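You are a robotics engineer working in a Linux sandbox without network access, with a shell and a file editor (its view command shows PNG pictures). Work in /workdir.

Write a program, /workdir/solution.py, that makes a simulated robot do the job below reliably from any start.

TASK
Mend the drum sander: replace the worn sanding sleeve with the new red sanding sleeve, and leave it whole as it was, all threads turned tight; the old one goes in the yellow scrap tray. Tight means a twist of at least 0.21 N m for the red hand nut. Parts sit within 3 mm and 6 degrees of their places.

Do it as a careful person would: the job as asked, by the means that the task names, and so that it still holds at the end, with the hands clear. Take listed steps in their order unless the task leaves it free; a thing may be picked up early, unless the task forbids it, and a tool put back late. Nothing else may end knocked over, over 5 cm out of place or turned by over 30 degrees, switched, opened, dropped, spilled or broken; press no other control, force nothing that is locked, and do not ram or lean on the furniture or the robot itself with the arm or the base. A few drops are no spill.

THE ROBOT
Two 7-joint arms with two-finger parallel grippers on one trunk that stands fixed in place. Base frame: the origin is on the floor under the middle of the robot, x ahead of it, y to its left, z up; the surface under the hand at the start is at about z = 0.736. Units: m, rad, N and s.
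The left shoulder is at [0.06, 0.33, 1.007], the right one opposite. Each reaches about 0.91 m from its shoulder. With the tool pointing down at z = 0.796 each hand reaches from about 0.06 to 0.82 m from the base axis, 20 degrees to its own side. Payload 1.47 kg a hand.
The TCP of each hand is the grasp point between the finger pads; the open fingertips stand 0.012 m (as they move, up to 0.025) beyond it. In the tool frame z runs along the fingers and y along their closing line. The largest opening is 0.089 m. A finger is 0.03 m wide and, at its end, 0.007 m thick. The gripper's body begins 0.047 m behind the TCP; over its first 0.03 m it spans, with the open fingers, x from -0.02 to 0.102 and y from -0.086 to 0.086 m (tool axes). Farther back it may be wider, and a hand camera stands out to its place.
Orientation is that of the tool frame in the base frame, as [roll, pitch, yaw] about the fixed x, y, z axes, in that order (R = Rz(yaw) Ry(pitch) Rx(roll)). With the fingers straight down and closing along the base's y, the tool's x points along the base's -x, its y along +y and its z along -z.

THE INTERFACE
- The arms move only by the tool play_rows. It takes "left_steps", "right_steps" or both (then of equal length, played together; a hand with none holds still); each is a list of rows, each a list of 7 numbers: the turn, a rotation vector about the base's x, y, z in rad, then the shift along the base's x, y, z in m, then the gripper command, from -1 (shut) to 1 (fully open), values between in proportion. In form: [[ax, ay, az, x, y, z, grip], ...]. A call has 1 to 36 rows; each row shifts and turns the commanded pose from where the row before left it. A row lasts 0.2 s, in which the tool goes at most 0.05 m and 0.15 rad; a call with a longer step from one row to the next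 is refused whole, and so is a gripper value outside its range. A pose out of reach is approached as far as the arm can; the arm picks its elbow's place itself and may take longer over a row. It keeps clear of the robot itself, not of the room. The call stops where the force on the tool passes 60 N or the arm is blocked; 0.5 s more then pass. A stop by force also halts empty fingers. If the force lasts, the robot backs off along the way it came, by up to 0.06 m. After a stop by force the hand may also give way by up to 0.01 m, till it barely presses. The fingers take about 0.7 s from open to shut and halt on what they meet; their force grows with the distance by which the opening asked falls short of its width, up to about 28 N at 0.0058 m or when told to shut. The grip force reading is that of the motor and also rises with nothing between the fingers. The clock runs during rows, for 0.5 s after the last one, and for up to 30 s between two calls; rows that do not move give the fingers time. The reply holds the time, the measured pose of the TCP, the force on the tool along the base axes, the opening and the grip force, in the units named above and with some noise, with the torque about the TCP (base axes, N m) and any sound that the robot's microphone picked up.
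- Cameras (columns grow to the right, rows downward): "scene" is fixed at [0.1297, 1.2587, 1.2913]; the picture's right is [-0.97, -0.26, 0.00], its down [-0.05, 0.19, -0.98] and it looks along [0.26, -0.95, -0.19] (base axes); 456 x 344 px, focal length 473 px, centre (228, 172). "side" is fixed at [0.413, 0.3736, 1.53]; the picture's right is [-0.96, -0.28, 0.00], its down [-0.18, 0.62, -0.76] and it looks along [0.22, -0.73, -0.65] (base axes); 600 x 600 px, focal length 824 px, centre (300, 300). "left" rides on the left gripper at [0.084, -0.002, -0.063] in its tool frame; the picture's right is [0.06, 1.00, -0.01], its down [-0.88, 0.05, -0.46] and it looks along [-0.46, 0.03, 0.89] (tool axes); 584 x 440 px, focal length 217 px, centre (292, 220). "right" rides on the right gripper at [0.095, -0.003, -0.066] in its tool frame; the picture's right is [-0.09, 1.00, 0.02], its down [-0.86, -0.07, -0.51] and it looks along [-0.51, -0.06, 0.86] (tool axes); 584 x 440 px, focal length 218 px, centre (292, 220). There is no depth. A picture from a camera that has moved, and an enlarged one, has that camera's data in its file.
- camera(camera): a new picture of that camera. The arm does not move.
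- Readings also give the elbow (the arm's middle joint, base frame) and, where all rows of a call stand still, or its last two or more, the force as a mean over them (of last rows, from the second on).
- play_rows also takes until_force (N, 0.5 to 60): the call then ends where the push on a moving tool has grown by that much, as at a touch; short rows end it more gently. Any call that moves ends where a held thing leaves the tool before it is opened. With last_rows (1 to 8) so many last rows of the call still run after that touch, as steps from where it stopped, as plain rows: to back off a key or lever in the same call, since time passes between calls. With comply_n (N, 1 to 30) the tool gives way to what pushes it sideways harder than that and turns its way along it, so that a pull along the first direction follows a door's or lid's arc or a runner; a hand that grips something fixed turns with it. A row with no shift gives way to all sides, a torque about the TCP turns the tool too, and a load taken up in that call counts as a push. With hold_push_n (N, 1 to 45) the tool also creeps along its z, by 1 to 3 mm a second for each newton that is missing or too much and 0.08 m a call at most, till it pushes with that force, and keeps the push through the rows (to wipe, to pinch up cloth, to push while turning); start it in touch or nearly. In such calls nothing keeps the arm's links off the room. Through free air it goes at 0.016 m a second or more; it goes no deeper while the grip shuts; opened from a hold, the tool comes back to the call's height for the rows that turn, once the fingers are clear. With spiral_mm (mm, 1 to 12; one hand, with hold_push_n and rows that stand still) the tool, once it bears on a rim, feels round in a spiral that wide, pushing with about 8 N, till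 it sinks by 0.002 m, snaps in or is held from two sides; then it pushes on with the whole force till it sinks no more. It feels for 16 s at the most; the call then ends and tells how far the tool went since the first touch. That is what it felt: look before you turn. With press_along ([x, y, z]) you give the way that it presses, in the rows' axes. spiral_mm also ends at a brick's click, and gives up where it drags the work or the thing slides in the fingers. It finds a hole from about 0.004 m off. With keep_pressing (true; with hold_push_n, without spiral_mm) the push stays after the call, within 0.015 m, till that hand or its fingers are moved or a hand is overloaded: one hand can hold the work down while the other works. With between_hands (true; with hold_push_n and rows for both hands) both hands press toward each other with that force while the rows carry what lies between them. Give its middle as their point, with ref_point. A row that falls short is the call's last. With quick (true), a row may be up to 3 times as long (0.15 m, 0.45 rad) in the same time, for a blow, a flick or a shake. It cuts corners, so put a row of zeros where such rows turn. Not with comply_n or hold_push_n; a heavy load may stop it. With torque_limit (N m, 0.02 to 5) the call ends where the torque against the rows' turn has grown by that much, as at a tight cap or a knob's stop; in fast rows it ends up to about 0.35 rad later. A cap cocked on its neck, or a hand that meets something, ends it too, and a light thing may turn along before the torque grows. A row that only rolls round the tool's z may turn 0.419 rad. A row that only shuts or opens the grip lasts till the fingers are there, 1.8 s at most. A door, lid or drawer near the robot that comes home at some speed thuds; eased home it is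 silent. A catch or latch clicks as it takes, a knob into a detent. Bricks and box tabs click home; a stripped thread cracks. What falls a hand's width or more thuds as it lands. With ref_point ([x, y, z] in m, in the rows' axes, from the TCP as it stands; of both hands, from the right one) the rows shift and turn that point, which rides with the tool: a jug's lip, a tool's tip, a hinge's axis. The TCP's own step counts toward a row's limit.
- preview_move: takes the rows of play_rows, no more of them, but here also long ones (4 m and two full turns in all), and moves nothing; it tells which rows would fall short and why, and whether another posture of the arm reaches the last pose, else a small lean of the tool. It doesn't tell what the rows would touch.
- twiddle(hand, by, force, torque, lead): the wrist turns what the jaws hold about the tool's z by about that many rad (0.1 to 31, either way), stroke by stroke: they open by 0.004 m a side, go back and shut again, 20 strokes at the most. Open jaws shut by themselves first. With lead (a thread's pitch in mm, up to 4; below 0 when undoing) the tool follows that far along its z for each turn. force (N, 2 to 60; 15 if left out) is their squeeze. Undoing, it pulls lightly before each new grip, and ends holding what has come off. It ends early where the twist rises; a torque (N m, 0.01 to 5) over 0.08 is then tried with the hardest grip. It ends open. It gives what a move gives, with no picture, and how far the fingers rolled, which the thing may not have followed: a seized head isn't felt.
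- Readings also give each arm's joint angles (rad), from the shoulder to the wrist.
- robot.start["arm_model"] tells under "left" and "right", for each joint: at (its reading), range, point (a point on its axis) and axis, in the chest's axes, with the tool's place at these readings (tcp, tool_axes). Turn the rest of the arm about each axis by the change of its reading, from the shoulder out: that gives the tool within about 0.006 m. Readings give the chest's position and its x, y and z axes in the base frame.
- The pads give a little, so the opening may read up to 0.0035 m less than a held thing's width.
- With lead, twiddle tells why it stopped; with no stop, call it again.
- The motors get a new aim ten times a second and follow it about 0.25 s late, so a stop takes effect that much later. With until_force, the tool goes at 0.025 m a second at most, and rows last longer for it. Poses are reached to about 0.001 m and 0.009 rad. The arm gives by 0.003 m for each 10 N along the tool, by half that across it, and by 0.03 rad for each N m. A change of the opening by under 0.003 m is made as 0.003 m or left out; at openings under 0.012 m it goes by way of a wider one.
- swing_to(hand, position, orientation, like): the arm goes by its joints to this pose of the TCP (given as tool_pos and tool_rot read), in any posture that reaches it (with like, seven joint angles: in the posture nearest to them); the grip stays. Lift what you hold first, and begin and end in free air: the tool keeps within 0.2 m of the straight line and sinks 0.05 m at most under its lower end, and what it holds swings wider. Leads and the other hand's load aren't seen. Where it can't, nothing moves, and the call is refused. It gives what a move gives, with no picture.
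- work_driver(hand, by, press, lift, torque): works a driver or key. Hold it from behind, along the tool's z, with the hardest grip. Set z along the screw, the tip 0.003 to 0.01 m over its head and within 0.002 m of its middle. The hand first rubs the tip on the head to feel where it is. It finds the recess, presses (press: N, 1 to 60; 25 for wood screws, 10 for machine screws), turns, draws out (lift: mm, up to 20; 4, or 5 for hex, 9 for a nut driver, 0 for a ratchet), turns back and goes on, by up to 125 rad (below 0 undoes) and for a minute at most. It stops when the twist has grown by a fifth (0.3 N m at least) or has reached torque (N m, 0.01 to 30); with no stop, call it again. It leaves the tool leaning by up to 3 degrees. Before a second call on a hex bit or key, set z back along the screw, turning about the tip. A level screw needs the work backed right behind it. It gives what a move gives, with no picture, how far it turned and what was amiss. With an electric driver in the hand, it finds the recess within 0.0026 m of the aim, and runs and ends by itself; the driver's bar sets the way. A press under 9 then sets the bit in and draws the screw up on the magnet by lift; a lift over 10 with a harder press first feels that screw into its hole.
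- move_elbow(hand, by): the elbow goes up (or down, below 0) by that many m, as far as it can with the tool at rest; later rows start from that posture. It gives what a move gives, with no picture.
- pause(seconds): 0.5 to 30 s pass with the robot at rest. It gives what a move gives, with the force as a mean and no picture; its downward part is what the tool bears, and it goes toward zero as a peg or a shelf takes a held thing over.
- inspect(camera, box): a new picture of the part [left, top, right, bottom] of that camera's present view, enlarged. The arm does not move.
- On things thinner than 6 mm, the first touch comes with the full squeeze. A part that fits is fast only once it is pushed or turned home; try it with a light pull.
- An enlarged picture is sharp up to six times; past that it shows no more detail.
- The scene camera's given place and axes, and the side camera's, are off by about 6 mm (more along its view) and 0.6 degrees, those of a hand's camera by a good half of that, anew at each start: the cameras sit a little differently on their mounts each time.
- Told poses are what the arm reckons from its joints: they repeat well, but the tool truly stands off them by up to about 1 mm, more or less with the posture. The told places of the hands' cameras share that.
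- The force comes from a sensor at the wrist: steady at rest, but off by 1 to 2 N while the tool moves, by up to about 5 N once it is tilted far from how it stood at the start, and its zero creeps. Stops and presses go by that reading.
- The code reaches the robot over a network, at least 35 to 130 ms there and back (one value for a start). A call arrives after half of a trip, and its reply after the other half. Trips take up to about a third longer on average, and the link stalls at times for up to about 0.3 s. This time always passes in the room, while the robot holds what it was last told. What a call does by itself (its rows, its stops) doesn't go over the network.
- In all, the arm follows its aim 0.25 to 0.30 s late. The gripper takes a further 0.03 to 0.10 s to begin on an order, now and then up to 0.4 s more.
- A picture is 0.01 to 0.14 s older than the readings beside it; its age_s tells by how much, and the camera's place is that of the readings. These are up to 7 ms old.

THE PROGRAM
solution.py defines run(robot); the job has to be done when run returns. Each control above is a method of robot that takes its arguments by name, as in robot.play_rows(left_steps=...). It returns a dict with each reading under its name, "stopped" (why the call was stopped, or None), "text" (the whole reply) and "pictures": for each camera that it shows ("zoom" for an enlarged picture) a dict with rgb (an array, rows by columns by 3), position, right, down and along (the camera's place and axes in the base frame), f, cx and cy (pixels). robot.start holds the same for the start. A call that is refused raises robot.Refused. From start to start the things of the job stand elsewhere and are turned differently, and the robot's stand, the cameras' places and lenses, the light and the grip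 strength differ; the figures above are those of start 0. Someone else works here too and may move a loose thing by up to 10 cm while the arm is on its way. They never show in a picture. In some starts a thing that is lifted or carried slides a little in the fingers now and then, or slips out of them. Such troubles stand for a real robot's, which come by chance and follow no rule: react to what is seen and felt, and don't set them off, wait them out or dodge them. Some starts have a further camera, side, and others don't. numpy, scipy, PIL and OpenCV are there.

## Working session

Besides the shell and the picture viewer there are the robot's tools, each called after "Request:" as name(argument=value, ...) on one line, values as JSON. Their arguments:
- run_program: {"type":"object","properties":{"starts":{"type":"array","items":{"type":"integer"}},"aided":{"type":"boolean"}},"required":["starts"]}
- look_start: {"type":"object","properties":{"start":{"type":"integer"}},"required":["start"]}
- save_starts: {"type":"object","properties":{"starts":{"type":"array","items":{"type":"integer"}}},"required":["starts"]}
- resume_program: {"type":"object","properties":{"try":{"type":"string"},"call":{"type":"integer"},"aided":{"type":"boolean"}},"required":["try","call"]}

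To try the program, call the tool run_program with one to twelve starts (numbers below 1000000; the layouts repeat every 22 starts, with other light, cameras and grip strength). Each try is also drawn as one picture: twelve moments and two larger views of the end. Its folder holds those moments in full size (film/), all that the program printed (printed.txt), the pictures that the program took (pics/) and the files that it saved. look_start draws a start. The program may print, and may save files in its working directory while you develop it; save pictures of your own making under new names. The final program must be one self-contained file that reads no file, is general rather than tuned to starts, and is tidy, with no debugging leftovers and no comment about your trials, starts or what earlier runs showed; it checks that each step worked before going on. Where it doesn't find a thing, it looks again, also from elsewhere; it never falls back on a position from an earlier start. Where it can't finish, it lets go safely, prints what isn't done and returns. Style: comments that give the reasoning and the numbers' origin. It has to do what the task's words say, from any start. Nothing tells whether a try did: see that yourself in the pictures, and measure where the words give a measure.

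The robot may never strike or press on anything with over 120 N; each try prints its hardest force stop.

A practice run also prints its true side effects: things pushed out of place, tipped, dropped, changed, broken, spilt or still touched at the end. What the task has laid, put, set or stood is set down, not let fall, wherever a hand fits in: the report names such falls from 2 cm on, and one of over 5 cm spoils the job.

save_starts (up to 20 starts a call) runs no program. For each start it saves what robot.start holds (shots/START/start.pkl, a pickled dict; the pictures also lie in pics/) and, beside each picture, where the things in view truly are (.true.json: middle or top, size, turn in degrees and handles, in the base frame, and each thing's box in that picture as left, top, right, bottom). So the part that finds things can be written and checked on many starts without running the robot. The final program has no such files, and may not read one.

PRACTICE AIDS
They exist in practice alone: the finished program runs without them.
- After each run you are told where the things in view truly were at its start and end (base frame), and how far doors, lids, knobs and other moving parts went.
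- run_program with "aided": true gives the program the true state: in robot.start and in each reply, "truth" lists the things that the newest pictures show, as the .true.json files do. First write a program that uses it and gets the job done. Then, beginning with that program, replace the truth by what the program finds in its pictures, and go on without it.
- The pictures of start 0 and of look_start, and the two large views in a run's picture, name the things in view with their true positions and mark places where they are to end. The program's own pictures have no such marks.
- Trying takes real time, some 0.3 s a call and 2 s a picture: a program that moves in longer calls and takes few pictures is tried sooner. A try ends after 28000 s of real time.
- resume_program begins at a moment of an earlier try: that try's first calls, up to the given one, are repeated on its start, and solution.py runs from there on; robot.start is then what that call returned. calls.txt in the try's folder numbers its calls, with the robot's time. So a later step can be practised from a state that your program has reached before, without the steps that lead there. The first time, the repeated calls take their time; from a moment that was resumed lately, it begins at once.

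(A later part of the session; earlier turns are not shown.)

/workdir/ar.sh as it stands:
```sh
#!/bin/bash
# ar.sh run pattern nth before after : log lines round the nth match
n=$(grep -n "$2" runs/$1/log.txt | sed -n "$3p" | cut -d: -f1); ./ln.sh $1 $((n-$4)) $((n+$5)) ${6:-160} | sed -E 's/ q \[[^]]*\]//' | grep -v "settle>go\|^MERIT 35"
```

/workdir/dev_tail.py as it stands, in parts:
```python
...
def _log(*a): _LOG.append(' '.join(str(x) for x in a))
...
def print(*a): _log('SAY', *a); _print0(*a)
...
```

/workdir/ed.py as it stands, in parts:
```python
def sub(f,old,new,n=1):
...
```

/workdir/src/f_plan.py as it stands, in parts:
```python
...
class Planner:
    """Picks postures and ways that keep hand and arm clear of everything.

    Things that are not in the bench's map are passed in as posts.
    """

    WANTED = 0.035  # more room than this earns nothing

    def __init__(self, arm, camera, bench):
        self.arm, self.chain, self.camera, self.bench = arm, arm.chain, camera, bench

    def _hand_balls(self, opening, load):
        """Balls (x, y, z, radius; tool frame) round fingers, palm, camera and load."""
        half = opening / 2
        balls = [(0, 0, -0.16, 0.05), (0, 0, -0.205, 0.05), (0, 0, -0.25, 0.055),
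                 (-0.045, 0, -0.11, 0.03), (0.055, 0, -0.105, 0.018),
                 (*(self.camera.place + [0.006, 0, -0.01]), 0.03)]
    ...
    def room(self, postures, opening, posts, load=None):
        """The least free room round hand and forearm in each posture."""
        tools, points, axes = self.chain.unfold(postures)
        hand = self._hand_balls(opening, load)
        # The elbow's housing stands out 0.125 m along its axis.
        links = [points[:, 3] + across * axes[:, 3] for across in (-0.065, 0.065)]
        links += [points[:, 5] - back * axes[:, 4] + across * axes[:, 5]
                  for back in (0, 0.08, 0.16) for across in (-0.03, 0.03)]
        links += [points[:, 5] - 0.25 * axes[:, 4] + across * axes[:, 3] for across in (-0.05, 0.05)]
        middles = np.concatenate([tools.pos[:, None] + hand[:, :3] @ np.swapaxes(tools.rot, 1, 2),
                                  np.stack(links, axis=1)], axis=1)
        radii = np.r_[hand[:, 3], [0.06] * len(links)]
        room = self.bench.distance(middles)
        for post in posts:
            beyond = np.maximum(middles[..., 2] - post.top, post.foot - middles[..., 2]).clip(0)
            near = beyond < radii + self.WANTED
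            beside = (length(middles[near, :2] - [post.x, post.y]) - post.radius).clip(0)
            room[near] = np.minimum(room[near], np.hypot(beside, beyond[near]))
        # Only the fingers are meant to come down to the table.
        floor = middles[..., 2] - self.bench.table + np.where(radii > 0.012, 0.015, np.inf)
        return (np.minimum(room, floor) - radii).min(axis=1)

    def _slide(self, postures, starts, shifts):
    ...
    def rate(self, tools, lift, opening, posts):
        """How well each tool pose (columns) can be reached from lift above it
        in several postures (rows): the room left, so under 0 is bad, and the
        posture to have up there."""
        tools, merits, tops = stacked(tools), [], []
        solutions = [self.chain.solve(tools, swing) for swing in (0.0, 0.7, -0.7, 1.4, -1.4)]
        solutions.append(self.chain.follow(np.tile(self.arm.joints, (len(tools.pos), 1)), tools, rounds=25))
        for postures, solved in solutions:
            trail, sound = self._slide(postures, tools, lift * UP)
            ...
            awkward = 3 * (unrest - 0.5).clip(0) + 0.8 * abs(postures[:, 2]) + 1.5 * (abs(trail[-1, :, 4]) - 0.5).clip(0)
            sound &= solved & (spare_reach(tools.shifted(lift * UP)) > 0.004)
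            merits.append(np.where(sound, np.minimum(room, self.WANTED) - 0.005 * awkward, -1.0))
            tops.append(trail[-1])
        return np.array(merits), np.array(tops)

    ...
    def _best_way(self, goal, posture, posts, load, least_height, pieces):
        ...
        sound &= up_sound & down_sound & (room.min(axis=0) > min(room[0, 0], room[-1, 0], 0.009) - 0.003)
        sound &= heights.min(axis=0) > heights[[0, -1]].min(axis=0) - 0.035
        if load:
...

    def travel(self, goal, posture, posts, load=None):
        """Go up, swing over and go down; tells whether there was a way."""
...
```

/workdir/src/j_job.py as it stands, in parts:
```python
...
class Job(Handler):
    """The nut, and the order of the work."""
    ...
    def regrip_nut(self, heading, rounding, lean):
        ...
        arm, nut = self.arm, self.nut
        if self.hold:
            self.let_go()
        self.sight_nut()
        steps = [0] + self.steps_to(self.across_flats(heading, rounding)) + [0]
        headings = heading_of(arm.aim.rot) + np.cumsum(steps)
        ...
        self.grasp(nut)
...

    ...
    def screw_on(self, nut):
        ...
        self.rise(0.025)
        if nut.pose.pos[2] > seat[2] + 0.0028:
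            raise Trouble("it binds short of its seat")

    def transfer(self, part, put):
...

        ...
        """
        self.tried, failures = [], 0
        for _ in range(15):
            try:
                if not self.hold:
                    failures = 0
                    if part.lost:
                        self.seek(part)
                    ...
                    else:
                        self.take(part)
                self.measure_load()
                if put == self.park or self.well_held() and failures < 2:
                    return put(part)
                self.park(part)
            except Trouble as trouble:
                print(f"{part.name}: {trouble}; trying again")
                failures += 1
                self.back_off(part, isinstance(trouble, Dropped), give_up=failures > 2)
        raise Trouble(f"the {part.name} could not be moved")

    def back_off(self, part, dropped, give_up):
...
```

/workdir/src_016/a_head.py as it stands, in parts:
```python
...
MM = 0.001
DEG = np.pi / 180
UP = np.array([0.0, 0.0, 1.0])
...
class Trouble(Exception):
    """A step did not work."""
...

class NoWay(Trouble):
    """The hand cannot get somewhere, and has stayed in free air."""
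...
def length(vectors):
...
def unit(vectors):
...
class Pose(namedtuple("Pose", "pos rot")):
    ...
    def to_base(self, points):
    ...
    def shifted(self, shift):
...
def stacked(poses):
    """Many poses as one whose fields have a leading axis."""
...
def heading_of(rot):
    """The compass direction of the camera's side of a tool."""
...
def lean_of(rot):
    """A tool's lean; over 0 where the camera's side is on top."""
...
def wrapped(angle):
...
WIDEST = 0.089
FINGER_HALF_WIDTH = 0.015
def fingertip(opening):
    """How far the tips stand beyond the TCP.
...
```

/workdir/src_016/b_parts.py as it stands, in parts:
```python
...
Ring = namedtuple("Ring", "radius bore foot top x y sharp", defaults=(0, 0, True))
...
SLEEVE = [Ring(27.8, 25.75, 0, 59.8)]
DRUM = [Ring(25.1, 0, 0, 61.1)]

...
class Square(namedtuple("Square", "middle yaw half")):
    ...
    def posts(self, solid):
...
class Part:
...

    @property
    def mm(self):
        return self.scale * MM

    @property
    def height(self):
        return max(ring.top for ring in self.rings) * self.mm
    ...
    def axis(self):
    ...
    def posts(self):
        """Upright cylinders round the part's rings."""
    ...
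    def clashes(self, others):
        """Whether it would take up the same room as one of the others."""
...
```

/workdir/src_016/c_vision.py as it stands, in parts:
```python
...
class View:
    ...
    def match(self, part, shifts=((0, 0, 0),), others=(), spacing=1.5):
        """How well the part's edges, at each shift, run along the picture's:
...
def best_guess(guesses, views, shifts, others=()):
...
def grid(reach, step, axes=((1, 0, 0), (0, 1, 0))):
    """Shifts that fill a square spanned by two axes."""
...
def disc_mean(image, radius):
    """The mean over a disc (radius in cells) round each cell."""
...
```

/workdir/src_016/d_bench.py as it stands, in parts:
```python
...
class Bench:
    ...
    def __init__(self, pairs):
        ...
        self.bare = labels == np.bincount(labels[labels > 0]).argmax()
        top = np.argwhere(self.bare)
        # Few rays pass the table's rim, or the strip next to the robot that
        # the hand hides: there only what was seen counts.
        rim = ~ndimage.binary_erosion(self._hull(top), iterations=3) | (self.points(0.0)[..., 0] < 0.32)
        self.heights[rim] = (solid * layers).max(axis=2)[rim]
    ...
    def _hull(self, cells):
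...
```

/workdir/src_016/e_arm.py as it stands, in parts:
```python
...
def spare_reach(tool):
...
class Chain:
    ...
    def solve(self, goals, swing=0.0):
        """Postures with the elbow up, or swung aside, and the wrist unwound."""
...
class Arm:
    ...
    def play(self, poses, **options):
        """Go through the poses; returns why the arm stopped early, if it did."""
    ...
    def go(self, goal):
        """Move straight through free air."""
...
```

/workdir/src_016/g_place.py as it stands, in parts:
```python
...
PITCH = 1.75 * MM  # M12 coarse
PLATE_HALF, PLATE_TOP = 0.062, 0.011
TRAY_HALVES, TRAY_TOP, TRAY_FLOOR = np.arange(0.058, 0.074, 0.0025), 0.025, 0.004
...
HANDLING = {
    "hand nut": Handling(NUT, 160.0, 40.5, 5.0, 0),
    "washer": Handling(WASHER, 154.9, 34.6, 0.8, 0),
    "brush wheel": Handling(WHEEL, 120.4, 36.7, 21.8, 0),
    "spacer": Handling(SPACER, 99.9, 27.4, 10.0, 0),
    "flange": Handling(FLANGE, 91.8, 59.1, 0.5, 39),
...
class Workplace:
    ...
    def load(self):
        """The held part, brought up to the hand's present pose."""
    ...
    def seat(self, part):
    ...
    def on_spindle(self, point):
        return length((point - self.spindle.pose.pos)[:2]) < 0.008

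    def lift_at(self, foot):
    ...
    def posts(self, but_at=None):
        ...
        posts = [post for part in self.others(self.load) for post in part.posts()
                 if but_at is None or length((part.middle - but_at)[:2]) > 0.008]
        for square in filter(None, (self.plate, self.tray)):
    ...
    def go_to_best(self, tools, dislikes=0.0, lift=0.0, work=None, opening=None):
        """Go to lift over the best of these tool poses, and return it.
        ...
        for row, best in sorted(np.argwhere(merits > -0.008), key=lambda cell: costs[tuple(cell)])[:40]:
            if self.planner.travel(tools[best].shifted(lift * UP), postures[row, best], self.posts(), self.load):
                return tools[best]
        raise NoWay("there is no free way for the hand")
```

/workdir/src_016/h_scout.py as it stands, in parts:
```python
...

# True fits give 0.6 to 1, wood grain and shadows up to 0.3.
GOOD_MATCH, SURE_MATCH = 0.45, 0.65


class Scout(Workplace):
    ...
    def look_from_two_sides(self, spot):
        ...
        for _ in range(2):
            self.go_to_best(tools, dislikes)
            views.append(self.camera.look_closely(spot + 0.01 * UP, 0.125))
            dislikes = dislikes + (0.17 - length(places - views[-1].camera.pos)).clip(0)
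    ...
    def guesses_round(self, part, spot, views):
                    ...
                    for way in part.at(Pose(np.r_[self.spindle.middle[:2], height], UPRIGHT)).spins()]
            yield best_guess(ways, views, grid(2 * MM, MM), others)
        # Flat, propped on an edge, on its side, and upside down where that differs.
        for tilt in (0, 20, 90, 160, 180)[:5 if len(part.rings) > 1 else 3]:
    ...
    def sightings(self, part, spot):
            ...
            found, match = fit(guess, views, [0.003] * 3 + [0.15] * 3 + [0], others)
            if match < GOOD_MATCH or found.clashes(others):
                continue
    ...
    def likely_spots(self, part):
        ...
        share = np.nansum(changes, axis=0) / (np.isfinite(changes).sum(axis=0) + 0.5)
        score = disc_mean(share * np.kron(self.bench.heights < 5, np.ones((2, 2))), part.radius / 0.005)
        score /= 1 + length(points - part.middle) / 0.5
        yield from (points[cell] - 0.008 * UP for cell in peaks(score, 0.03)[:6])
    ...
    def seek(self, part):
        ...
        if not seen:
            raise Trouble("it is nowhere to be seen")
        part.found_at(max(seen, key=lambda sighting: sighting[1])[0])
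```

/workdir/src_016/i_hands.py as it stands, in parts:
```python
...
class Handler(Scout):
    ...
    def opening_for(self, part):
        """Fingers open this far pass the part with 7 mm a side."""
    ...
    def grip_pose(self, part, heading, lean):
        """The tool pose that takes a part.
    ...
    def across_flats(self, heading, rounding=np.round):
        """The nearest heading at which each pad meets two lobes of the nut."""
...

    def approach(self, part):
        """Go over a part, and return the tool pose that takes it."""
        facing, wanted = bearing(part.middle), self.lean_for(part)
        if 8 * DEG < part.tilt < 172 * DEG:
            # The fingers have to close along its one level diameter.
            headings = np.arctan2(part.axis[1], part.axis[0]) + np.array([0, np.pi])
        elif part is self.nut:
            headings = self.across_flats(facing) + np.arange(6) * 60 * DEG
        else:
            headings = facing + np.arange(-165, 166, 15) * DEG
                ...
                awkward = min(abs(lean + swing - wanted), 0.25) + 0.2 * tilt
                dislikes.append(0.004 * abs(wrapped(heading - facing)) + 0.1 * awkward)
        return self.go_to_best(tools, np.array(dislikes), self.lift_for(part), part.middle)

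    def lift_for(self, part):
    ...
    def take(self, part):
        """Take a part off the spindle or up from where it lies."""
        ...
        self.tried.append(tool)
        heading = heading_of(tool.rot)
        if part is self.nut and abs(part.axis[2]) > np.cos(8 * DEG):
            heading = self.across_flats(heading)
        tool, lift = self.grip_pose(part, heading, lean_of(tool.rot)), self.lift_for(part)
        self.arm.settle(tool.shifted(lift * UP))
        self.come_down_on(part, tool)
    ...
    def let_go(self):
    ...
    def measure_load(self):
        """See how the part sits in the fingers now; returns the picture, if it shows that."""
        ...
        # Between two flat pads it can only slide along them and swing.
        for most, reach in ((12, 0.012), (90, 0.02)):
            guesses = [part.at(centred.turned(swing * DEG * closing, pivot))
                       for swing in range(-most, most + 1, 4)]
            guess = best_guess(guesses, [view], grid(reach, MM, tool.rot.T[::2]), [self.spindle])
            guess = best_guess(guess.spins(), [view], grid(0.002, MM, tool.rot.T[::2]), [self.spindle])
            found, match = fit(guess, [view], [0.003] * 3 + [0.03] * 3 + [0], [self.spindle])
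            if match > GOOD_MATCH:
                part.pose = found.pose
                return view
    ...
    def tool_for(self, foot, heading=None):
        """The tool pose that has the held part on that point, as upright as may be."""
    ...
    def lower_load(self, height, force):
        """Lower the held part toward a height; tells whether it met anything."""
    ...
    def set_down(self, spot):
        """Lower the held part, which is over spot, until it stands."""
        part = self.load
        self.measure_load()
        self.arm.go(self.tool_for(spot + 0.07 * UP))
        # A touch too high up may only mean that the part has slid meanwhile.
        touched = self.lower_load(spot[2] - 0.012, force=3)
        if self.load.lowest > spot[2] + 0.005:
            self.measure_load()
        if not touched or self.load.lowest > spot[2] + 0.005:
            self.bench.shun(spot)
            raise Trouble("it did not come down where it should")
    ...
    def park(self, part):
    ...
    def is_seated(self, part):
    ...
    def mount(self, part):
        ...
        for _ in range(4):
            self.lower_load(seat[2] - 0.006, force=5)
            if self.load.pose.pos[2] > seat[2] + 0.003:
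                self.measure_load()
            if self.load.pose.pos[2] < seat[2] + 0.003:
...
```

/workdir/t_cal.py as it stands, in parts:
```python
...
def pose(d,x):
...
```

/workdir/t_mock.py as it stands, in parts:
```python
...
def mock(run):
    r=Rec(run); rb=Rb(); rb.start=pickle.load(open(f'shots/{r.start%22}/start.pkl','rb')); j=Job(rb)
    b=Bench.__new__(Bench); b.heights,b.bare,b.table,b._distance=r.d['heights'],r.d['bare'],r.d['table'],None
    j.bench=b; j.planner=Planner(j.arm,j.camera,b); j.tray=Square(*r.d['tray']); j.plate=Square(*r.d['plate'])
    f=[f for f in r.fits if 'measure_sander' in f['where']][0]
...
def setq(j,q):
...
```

```bash
cd /workdir; cat > t_m2.py <<'E'
import glob,re,sys,collections,numpy as np
D=collections.defaultdict(list)
for d in sorted(glob.glob('runs/'+sys.argv[1])):
    best={}
    for l in open(d+'/log.txt'):
        m=re.match(r'FIT (\S+) (.*?) v(\d+) m(\S+) .*ERR \[(.*?)\]',l)
        if not m: continue
        w=m[1].split('>')[-1]; e=np.linalg.norm([float(x) for x in m[5].split()]); k=(w,m[2],m[3],e<5)
        best[k]=max(best.get(k,-1),float(m[4]))
    for (w,n,v,ok),x in best.items(): D[w,n,ok].append(x)
for k in sorted(D):
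    v=np.sort(D[k]); print(k[0],k[1],'true' if k[2] else 'FALSE',len(v),v[:5] if k[2] else v[-5:],'med %.2f'%np.median(v))
E
python3 t_m2.py '01[5-7]_*'
```

```text
confirm brush wheel FALSE 3 [0.82 0.84 0.86] med 0.84
confirm brush wheel true 81 [0.77 0.78 0.78 0.78 0.78] med 0.83
confirm flange FALSE 2 [0.97 0.97] med 0.97
confirm flange true 90 [0.91 0.91 0.92 0.93 0.93] med 0.97
confirm hand nut FALSE 5 [0.09 0.76 0.78 0.85 0.91] med 0.78
confirm hand nut true 85 [0.72 0.74 0.77 0.78 0.79] med 0.85
confirm new sleeve FALSE 2 [0.1  0.99] med 0.55
confirm new sleeve true 66 [0.93 0.94 0.95 0.95 0.96] med 0.99
confirm spacer FALSE 2 [0.33 0.42] med 0.38
confirm spacer true 90 [0.82 0.91 0.93 0.93 0.93] med 0.97
confirm washer FALSE 5 [0.73 0.89 0.93 0.93 0.93] med 0.93
confirm washer true 83 [0.82 0.82 0.83 0.84 0.84] med 0.90
confirm worn sleeve FALSE 1 [0.96] med 0.96
confirm worn sleeve true 35 [0.93 0.93 0.94 0.94 0.94] med 0.96
examine flange FALSE 2 [0.05 0.19] med 0.12
examine flange true 2 [0.94 0.97] med 0.95
examine hand nut FALSE 3 [0.62 0.62 0.65] med 0.62
examine hand nut true 3 [0.8  0.83 0.84] med 0.83
examine new sleeve FALSE 2 [0.22 0.55] med 0.39
examine new sleeve true 1 [0.97] med 0.97
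examine spacer FALSE 11 [0.42 0.42 0.43 0.46 0.52] med 0.42
examine spacer true 4 [0.94 0.94 0.94 0.94] med 0.94
examine washer FALSE 2 [0.22 0.57] med 0.39
examine washer true 2 [0.84 0.97] med 0.91
find_new_sleeve new sleeve FALSE 3 [0.73 0.74 0.77] med 0.74
find_new_sleeve new sleeve true 32 [0.57 0.6  0.63 0.64 0.73] med 0.83
find_sander hand nut FALSE 1 [0.61] med 0.61
find_sander hand nut true 34 [0.59 0.59 0.61 0.61 0.63] med 0.69
line_up drum FALSE 1 [0.] med 0.00
line_up drum true 28 [0.91 0.92 0.92 0.94 0.94] med 0.94
measure_load brush wheel FALSE 4 [0.81 0.83 0.89 0.89] med 0.86
measure_load brush wheel true 109 [0.75 0.75 0.76 0.76 0.76] med 0.83
measure_load flange FALSE 5 [0.35 0.91 0.92 0.92 0.94] med 0.92
measure_load flange true 116 [0.86 0.86 0.89 0.89 0.89] med 0.93
measure_load hand nut true 174 [0.62 0.62 0.62 0.62 0.62] med 0.72
measure_load new sleeve FALSE 14 [0.55 0.55 0.57 0.96 0.97] med 0.49
measure_load new sleeve true 67 [0.85 0.86 0.9  0.93 0.93] med 0.96
measure_load spacer true 118 [0.78 0.79 0.79 0.79 0.83] med 0.89
measure_load washer true 119 [0.63 0.66 0.67 0.67 0.68] med 0.75
measure_load worn sleeve FALSE 2 [0.89 0.93] med 0.91
measure_load worn sleeve true 65 [0.84 0.84 0.84 0.84 0.85] med 0.90
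measure_sander brush wheel FALSE 2 [0.81 0.82] med 0.81
measure_sander brush wheel true 33 [0.44 0.77 0.78 0.78 0.78] med 0.82
measure_sander hand nut FALSE 1 [0.8] med 0.80
measure_sander hand nut true 34 [0.4  0.74 0.74 0.79 0.79] med 0.81
sight_nut hand nut true 611 [0.67 0.68 0.68 0.68 0.68] med 0.76
sightings brush wheel FALSE 3 [0.38 0.47 0.87] med 0.47
sightings brush wheel true 2 [0.8  0.93] med 0.86
sightings flange FALSE 6 [0.24 0.26 0.37 0.56 0.59] med 0.32
sightings flange true 5 [0.93 0.94 0.94 0.95 0.97] med 0.94
sightings hand nut FALSE 158 [0.72 0.72 0.84 0.84 0.86] med 0.31
sightings hand nut true 25 [0.39 0.44 0.57 0.57 0.57] med 0.63
sightings new sleeve FALSE 146 [0.96 0.96 0.96 0.96 0.96] med 0.51
sightings new sleeve true 2 [0.79 0.95] med 0.87
sightings spacer FALSE 30 [0.51 0.51 0.53 0.54 0.78] med 0.45
sightings spacer true 15 [0.43 0.45 0.46 0.46 0.46] med 0.80
sightings washer FALSE 9 [0.46 0.47 0.72 0.91 0.96] med 0.46
sightings washer true 2 [0.95 0.97] med 0.96
sightings worn sleeve FALSE 5 [0.37 0.54 0.56 0.58 0.65] med 0.56
sightings worn sleeve true 5 [0.91 0.93 0.93 0.94 0.94] med 0.93
```

```bash
cd /workdir; python3 - <<'E'
from ed import *
# A
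sub('b_parts.py','DRUM = [Ring(25.1, 0, 0, 61.1)]','DRUM = [Ring(25.1, 0, 0, 61.1), Ring(29.2, 0, -7.9, 0, sharp=False)]  # with the flange under it')
# B
sub('g_place.py','''        return length((point - self.spindle.pose.pos)[:2]) < 0.008
''','''        return length((point - self.spindle.pose.pos)[:2]) < SAME_PLACE
''')
sub('g_place.py','length((part.middle - but_at)[:2]) > 0.008]','length((part.middle - but_at)[:2]) > SAME_PLACE]')
sub('g_place.py','''PLATE_HALF, PLATE_TOP =''','''SAME_PLACE = 0.019  # a sleeve that hangs on the spindle is off its axis by this at most
PLATE_HALF, PLATE_TOP =''')
sub('h_scout.py','''            yield best_guess(ways, views, grid(2 * MM, MM), others)
''','''            play = (part.rings[0].bore - 4) * MM
            yield best_guess(ways, views, grid(play, MM), others)
''')
sub('h_scout.py','''# True fits give 0.6 to 1, wood grain and shadows up to 0.3.
GOOD_MATCH, SURE_MATCH = 0.45, 0.65
''','''# True fits give 0.6 to 1, wood grain and shadows up to 0.3, and the edges of
# another round part up to 0.6.
GOOD_MATCH, OWN_MATCH, SURE_MATCH = 0.45, 0.6, 0.72
''')
sub('h_scout.py','if match < GOOD_MATCH or found.clashes(others):','if match < OWN_MATCH or found.clashes(others):')
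sub('h_scout.py','''        score = disc_mean(share * np.kron(self.bench.heights < 5, np.ones((2, 2))), part.radius / 0.005)
''','''        low = self.bench.top & (self.bench.heights < 5)
        score = disc_mean(share * np.kron(low, np.ones((2, 2))), part.radius / 0.005)
''')
sub('d_bench.py','''        rim = ~ndimage.binary_erosion(self._hull(top), iterations=3) |''','''        rim = ~ndimage.binary_erosion(self.top, iterations=3) |''')
sub('d_bench.py','''        top = np.argwhere(self.bare)
''','''        top = np.argwhere(self.bare)
        self.top = self._hull(top)
''')
sub('h_scout.py','''            self.go_to_best(tools, dislikes)
            views.append(''','''            self.tried.append(self.go_to_best(tools, dislikes))
            views.append(''')
# H
sub('h_scout.py','raise Trouble("it is nowhere to be seen")','raise Missing("it is nowhere to be seen")')
sub('a_head.py','''class NoWay(''','''class Missing(Trouble):
    """A search of the whole table did not turn the part up."""


class NoWay(''')
# C/E
sub('g_place.py','''            if self.planner.travel(tools[best].shifted(lift * UP), postures[row, best], self.posts(), self.load):
                return tools[best]
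''','''            goal = tools[best].shifted(lift * UP)
            try:
                if self.planner.travel(goal, postures[row, best], self.posts(), self.load):
                    return tools[best]
            except Trouble:
                self.tried.append(tools[best])
                raise
''')
sub('f_plan.py','''            sound &= solved & (spare_reach(tools.shifted(lift * UP)) > 0.004)
''','''            sound &= solved & (spare_reach(tools.shifted(lift * UP)) > 0.004)
            sound &= tools.pos[:, 0] > self.NEAREST
''')
sub('f_plan.py','''    WANTED = 0.035  # more room than this earns nothing
''','''    WANTED = 0.035  # more room than this earns nothing
    NEAREST = 0.22  # at a smaller x the hand would meet the robot's trunk
''')
sub('f_plan.py','''        sound &= heights.min(axis=0) >''','''        sound &= path[..., 0].min(axis=0) > min(self.NEAREST, arm.tool.pos[0] - 0.01)
        sound &= heights.min(axis=0) >''')
sub('f_plan.py','''        return (np.minimum(room, floor) - radii).min(axis=1)
''','''        room = np.minimum(room, floor) - radii
        # Where the fingers have to be tight, the rest should still keep clear.
        return room.min(axis=1) + (room[:, radii > 0.012].min(axis=1) - 0.004).clip(None, 0)
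''')
sub('i_hands.py','''        elif part is self.nut:
            headings = self.across_flats(facing) + np.arange(6) * 60 * DEG
''','''        elif part is self.nut:
            headings = self.across_flats(facing) + np.arange(6) * 60 * DEG
''')
# G
sub('i_hands.py','''        for most, reach in ((12, 0.012), (90, 0.02)):
''','''        for most, reach, least in ((12, 0.012, OWN_MATCH), (90, 0.024, GOOD_MATCH)):
''')
sub('i_hands.py','''                       for swing in range(-most, most + 1, 4)]''','''                       for swing in range(-most, most + 1, 4)]''')
sub('i_hands.py','''[0], [self.spindle])
            if match > GOOD_MATCH:
''','''[0], [self.spindle])
            if match > least:
''')
sub('i_hands.py','(90, 0.024,','(88, 0.024,')
# D
sub('i_hands.py','''        part = self.load
        self.measure_load()
        self.arm.go(self.tool_for(spot + 0.07 * UP))
        # A touch too high up may only mean that the part has slid meanwhile.
        touched = self.lower_load(spot[2] - 0.012, force=3)
        if self.load.lowest > spot[2] + 0.005:
            self.measure_load()
        if not touched or self.load.lowest > spot[2] + 0.005:
''','''        def is_down():
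            # Fingers that lean far may reach the table a little before the part.
            corner = arm.tool.to_base([-FINGER_HALF_WIDTH, 0, fingertip(arm.opening)])[2]
            return np.clip(corner, self.load.lowest - 0.008, self.load.lowest) < spot[2] + 0.005

        arm, part = self.arm, self.load
        self.measure_load()
        arm.go(self.tool_for(spot + 0.07 * UP))
        touched = self.lower_load(spot[2] - 0.012, force=3)
        if not is_down():
            # A touch too high up may only mean that the part has slid meanwhile.
            self.measure_load()
        if not (touched and is_down()):
''')
# F
sub('i_hands.py','''            self.lower_load(seat[2] - 0.006, force=5)
            if self.load.pose.pos[2] > seat[2] + 0.003:
''','''            if not self.lower_load(seat[2] - 0.006, force=5):
                raise Trouble("nothing bears it at the height of its seat")
            if self.load.pose.pos[2] > seat[2] + 0.003:
''')
sub('j_job.py','''        self.tried, failures = [], 0
''','''        self.tried, failures, searches = [], 0, 0
''')
sub('j_job.py','''                self.park(part)
            except Trouble as trouble:
''','''                self.park(part)
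            except Missing:
                searches += 1
                if searches == 3:
                    raise Trouble(f"the {part.name} is nowhere to be seen") from None
            except Trouble as trouble:
''')
sub('/workdir/t_mock.py',"r.d['table'],None\n","r.d['table'],None; b.top=b._hull(np.argwhere(b.bare))\n")
E
python3 - <<'E'
# how far over its seat was the load when the last mount touch came, and was there always a touch?
import glob,re,collections
D=collections.Counter()
for d in sorted(glob.glob('/workdir/runs/01[5-7]_*')):
    L=open(d+'/log.txt').read().split('\n')
    for i,l in enumerate(L):
        if 'mount>let_go' in l:
            n=re.search(r'confirm (.*?) v',next(x for x in L[i:] if 'mount>confirm' in x))[1]
            D[n,'as was asked' in L[i-1]]+=1
print(D)
E
```

```text
Counter({('washer', True): 25, ('spacer', True): 24, ('brush wheel', True): 21, ('flange', True): 18, ('new sleeve', True): 14, ('new sleeve', False): 14, ('flange', False): 9, ('brush wheel', False): 4, ('spacer', False): 1})
```

```bash
cd /workdir; python3 - <<'E'
import glob,re,collections
D=collections.Counter()
for d in sorted(glob.glob('/workdir/runs/016_*')):
    L=open(d+'/log.txt').read().split('\n')
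    for i,l in enumerate(L):
        if 'mount>let_go' in l:
            n=re.search(r'confirm (.*?) v',next(x for x in L[i:] if 'mount>confirm' in x))[1]
            if 'as was asked' not in L[i-1]:
                D[n]+=1
                if D[n]<3:
                    print(d[-11:],n)
                    for x in L[i-6:i+1]:
                        if 'mount' in x and 'line_up' not in x: print('   ',re.sub(r' q \[.*ey\S+| h-?\d+ l-?\d+|Mz \S+|\(right.*|transfer>mount>','',x)[:140])
E
```

```text
016_start40 new sleeve
      #250 t453 lower_load>feel until_for=5 p [ 665.6 -112.1  849.5] F [ 0.3  0.3 -0.5]  w53.5 g8
      #251 t454 lower_load>feel until_for=5 p [ 666.1 -111.8  843.2] F [ 0.4  0.5 -0.1]  w53.5 g8 stopped in row 3 
      #252 t456 lower_load>feel until_for=5 p [ 666.2 -111.6  843.1] F [0.2 0.8 4.2]  w53.5 g8
      #253 t457 let_go>set_fingers  p [ 666.1 -111.7  843. ] F [ 0.4  0.4 -0.3]  w68.0 g0
016_start41 flange
      #353 t618 lower_load>feel until_for=5 p [ 671.6 -138.1  855.1] F [-1.5 -0.3  1.8]  w52.0 g28
      #354 t620 let_go>set_fingers  p [ 671.6 -138.   855.1] F [ 0.5  0.5 -0.8]  w67.6 g0
016_start43 new sleeve
      #244 t447 lower_load>feel until_for=5 p [ 687.8 -176.3  874.9] F [-0.5  0.5 -0.1]  w51.5 g6 stopped in row 25 
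      #245 t449 lower_load>feel until_for=5 p [ 687.1 -177.   840.3] F [-0.5  0.5  0.1]  w51.8 g7 stopped in row 11 
      #246 t452 lower_load>feel until_for=5 p [ 687.  -177.2  816.9] F [-0.8  0.1  3.4]  w51.8 g7
      #247 t453 let_go>set_fingers  p [ 686.6 -176.2  815. ] F [-0.5  0.5  0.1]  w66.9 g0
016_start44 flange
      #362 t638 lower_load>feel until_for=5 p [ 676.6 -187.3  852.2] F [-2.3 -0.4  2.7]  w55.5 g28
      #363 t639 let_go>set_fingers  p [ 676.5 -187.3  852.1] F [0.2 0.5 0. ]  w70.7 g0
016_start52 brush wheel
      #416 t733 lower_load>feel until_for=5 p [670.2  10.2 894.6] F [-0.6 -1.   4.1]  w34.4 g28
      #417 t735 let_go>set_fingers  p [670.1  10.1 894.5] F [ 0.1 -0.7  0.5]  w48.4 g0
016_start53 brush wheel
      #550 t975 lower_load>feel until_for=5 p [687.3 -37.9 898.3] F [-0.1  0.5  0.6]  w33.6 g28 stopped in row 17 
      #551 t976 lower_load>feel until_for=5 p [687.3 -37.9 898.3] F [0.3 0.5 4.6]  w33.6 g28
      #552 t978 let_go>set_fingers  p [687.3 -37.9 898.3] F [0.2 0.5 0. ]  w47.6 g0
```

```bash
cd /workdir; python3 - <<'E'
from ed import *
sub('i_hands.py','''            if not self.lower_load(seat[2] - 0.006, force=5):
                raise Trouble("nothing bears it at the height of its seat")
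''','''            self.lower_load(seat[2] - 0.006, force=5)
''')
sub('j_job.py','''        if nut.pose.pos[2] > seat[2] + 0.0028:
            raise Trouble("it binds short of its seat")''','''        if not self.is_seated(nut):
            raise Trouble("it came tight elsewhere than on its seat")''')
E
cat > t_tight.py <<'E'
from t_mock import *
for run,name in (('017_start48','hand nut'),('017_start56','hand nut'),('017_start57','spacer')):
    j,r=mock(run); p=j.parts[name]; print(run,p.middle,p.tilt/DEG,j.spindle.middle)
    Q,ok=j.arm.chain.solve(stacked([j.camera.tool_for(np.array([.55,0,1.2]))])); setq(j,Q[0]); j.arm.opening=j.opening_for(p)
    j.arm.go=lambda g:None; j.arm.swing=lambda g,q:True
    r0=j.planner.rate
    def rate(tools,*a):
        m,t=r0(tools,*a); M=m.max(0); print([(round(heading_of(tools[k].rot)/DEG),round(lean_of(tools[k].rot)/DEG),round(M[k]*1e3)) for k in np.argsort(-M)[:8]]); return m,t
    j.planner.rate=rate
    try: t=j.approach(p); print('->',heading_of(t.rot)/DEG,lean_of(t.rot)/DEG)
    except Trouble as e: print(e)
E
./build.sh && python3 t_tight.py
```

```text
2121 solution.py
017_start48 [0.7  0.03 0.75] 0.6855169048874029 [ 0.67 -0.08  0.82]
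[(-172, -9, -9), (8, 10, -11), (8, 14, -16), (-172, -20, -22), (8, 60, -23), (8, 26, -27), (8, 49, -32), (8, 37, -32)]
there is no free way for the hand
017_start56 [ 0.77 -0.06  0.75] 179.75986423564268 [ 0.67 -0.12  0.83]
[(-112, -20, -45), (68, 14, -47), (-172, -20, -54), (68, 60, -55), (8, 10, -55), (8, 14, -58), (68, 26, -59), (68, 49, -67)]
there is no free way for the hand
017_start57 [ 0.73 -0.23  0.74] 86.7139029327403 [ 0.68 -0.19  0.82]
[(-178, 5, -17), (-178, 3, -20), (-178, 0, -24), (2, 5, -35), (2, 3, -44), (2, 60, -45), (-178, -9, -46), (2, 10, -49)]
there is no free way for the hand
```

```bash
cd /workdir; python3 - <<'E'
from ed import *
sub('i_hands.py','''        elif part is self.nut:
            headings = self.across_flats(facing) + np.arange(6) * 60 * DEG
        else:
            headings = facing + np.arange(-165, 166, 15) * DEG
''','''        else:
            headings = self.squared_up(part, facing) + np.arange(-165, 181, 15) * DEG
''')
sub('i_hands.py','''                dislikes.append(0.004 * abs(wrapped(heading - facing)) + 0.1 * awkward)
''','''                awkward += 0.3 * abs(self.squared_up(part, heading) - heading)
                dislikes.append(0.004 * abs(wrapped(heading - facing)) + 0.1 * awkward)
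''')
sub('i_hands.py','''    def approach(self, part):''','''    def squared_up(self, part, heading):
        """The nearest heading at which the shutting fingers leave the part unturned."""
        return self.across_flats(heading) if part is self.nut and part.lies_flat else heading

    def approach(self, part):''')
sub('i_hands.py','if 8 * DEG < part.tilt < 172 * DEG:','if not part.lies_flat:')
sub('i_hands.py','''        heading = heading_of(tool.rot)
        if part is self.nut and abs(part.axis[2]) > np.cos(8 * DEG):
            heading = self.across_flats(heading)
        tool, lift = self.grip_pose(part, heading, lean_of(tool.rot)), self.lift_for(part)
''','''        tool, lift = self.grip_pose(part, heading_of(tool.rot), lean_of(tool.rot)), self.lift_for(part)
''')
sub('b_parts.py','''    @property
    def lowest(self):''','''    @property
    def lies_flat(self):
        return abs(self.axis[2]) > np.cos(8 * DEG)

    @property
    def lowest(self):''')
E
./build.sh && python3 t_tight.py; python3 t_bench.py 3 '017_start[45][68]'
```

```text
2125 solution.py
017_start48 [0.7  0.03 0.75] 0.6855169048874029 [ 0.67 -0.08  0.82]
[(-37, 26, 14), (143, -20, 14), (-22, 37, 11), (-37, 37, 11), (-22, 49, 11), (-22, 60, 9), (-22, 26, 6), (158, -20, 4)]
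-> -36.75396677756084 25.714285714285708
017_start56 [ 0.77 -0.06  0.75] 179.75986423564268 [ 0.67 -0.12  0.83]
[(-37, 49, -24), (143, -20, -28), (158, -20, -29), (-22, 14, -30), (-37, 26, -33), (-37, 37, -35), (-7, 14, -35), (-22, 26, -37)]
there is no free way for the hand
017_start57 [ 0.73 -0.23  0.74] 86.7139029327403 [ 0.68 -0.19  0.82]
[(-178, 5, -17), (-178, 3, -20), (-178, 0, -24), (2, 5, -35), (2, 3, -44), (2, 60, -45), (-178, -9, -46), (2, 10, -49)]
there is no free way for the hand
```

```bash
cd /workdir; python3 - <<'E'
from ed import *
sub('j_job.py','''                if not self.hold:
                    failures = 0
''','''                if not self.hold:
''')
sub('j_job.py','''                        self.take(part)
''','''                        self.take(part)
                    failures = 0
''')
sub('j_job.py','''        if self.hold:
            self.let_go()
            part.lost = True
        arm.set_fingers''','''        part.lost = part.lost or give_up or bool(self.hold)
        if self.hold:
            self.let_go()
        arm.set_fingers''')
E
cat > h_drop.py <<'E'


# ---- practice harness: open the fingers in mid-air to test the recovery
_carry0 = Job.carry_over; _H = {}
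def _carry(self, foot):
    part, arm = self.load, self.arm; origin = part.middle
    if not _H:
        rng = _H['rng'] = np.random.default_rng(int(abs(self.camera.place[0]) * 1e7))
        _H['plan'] = {str(n) for n in rng.choice(list(HANDLING), 3, False, p=[.25, .15, .1, .25, .15, 0, .1])}
    rng = _H['rng']
    _carry0(self, foot)
    if part.name not in _H['plan'] or not self.on_spindle(foot): return
    _H['plan'].remove(part.name); _log('HARNESS drop', part.name)
    way = unit((origin - foot) * [1, 1, 0]); far = rng.uniform(.005, .03) if rng.random() < .4 else rng.uniform(.05, .13)
    arm.go(arm.aim.shifted(far * way)); _print0('HARNESS drops it %.0f mm off the axis' % (far * 1000))
    self.load; arm.asked_opening = WIDEST
    arm.play([arm.aim.shifted(-k * .002 * way) for k in range(1, 4)] + [arm.aim.shifted(-.006 * way)] * 2)
Job.carry_over = _carry
_said = []
def print(*a):
    _log('SAY', *a); _said.append(a)
    if _said.count(a) < 3: _print0(*a)
E
./build.sh h_drop.py
```

```text
2147 solution.py
```

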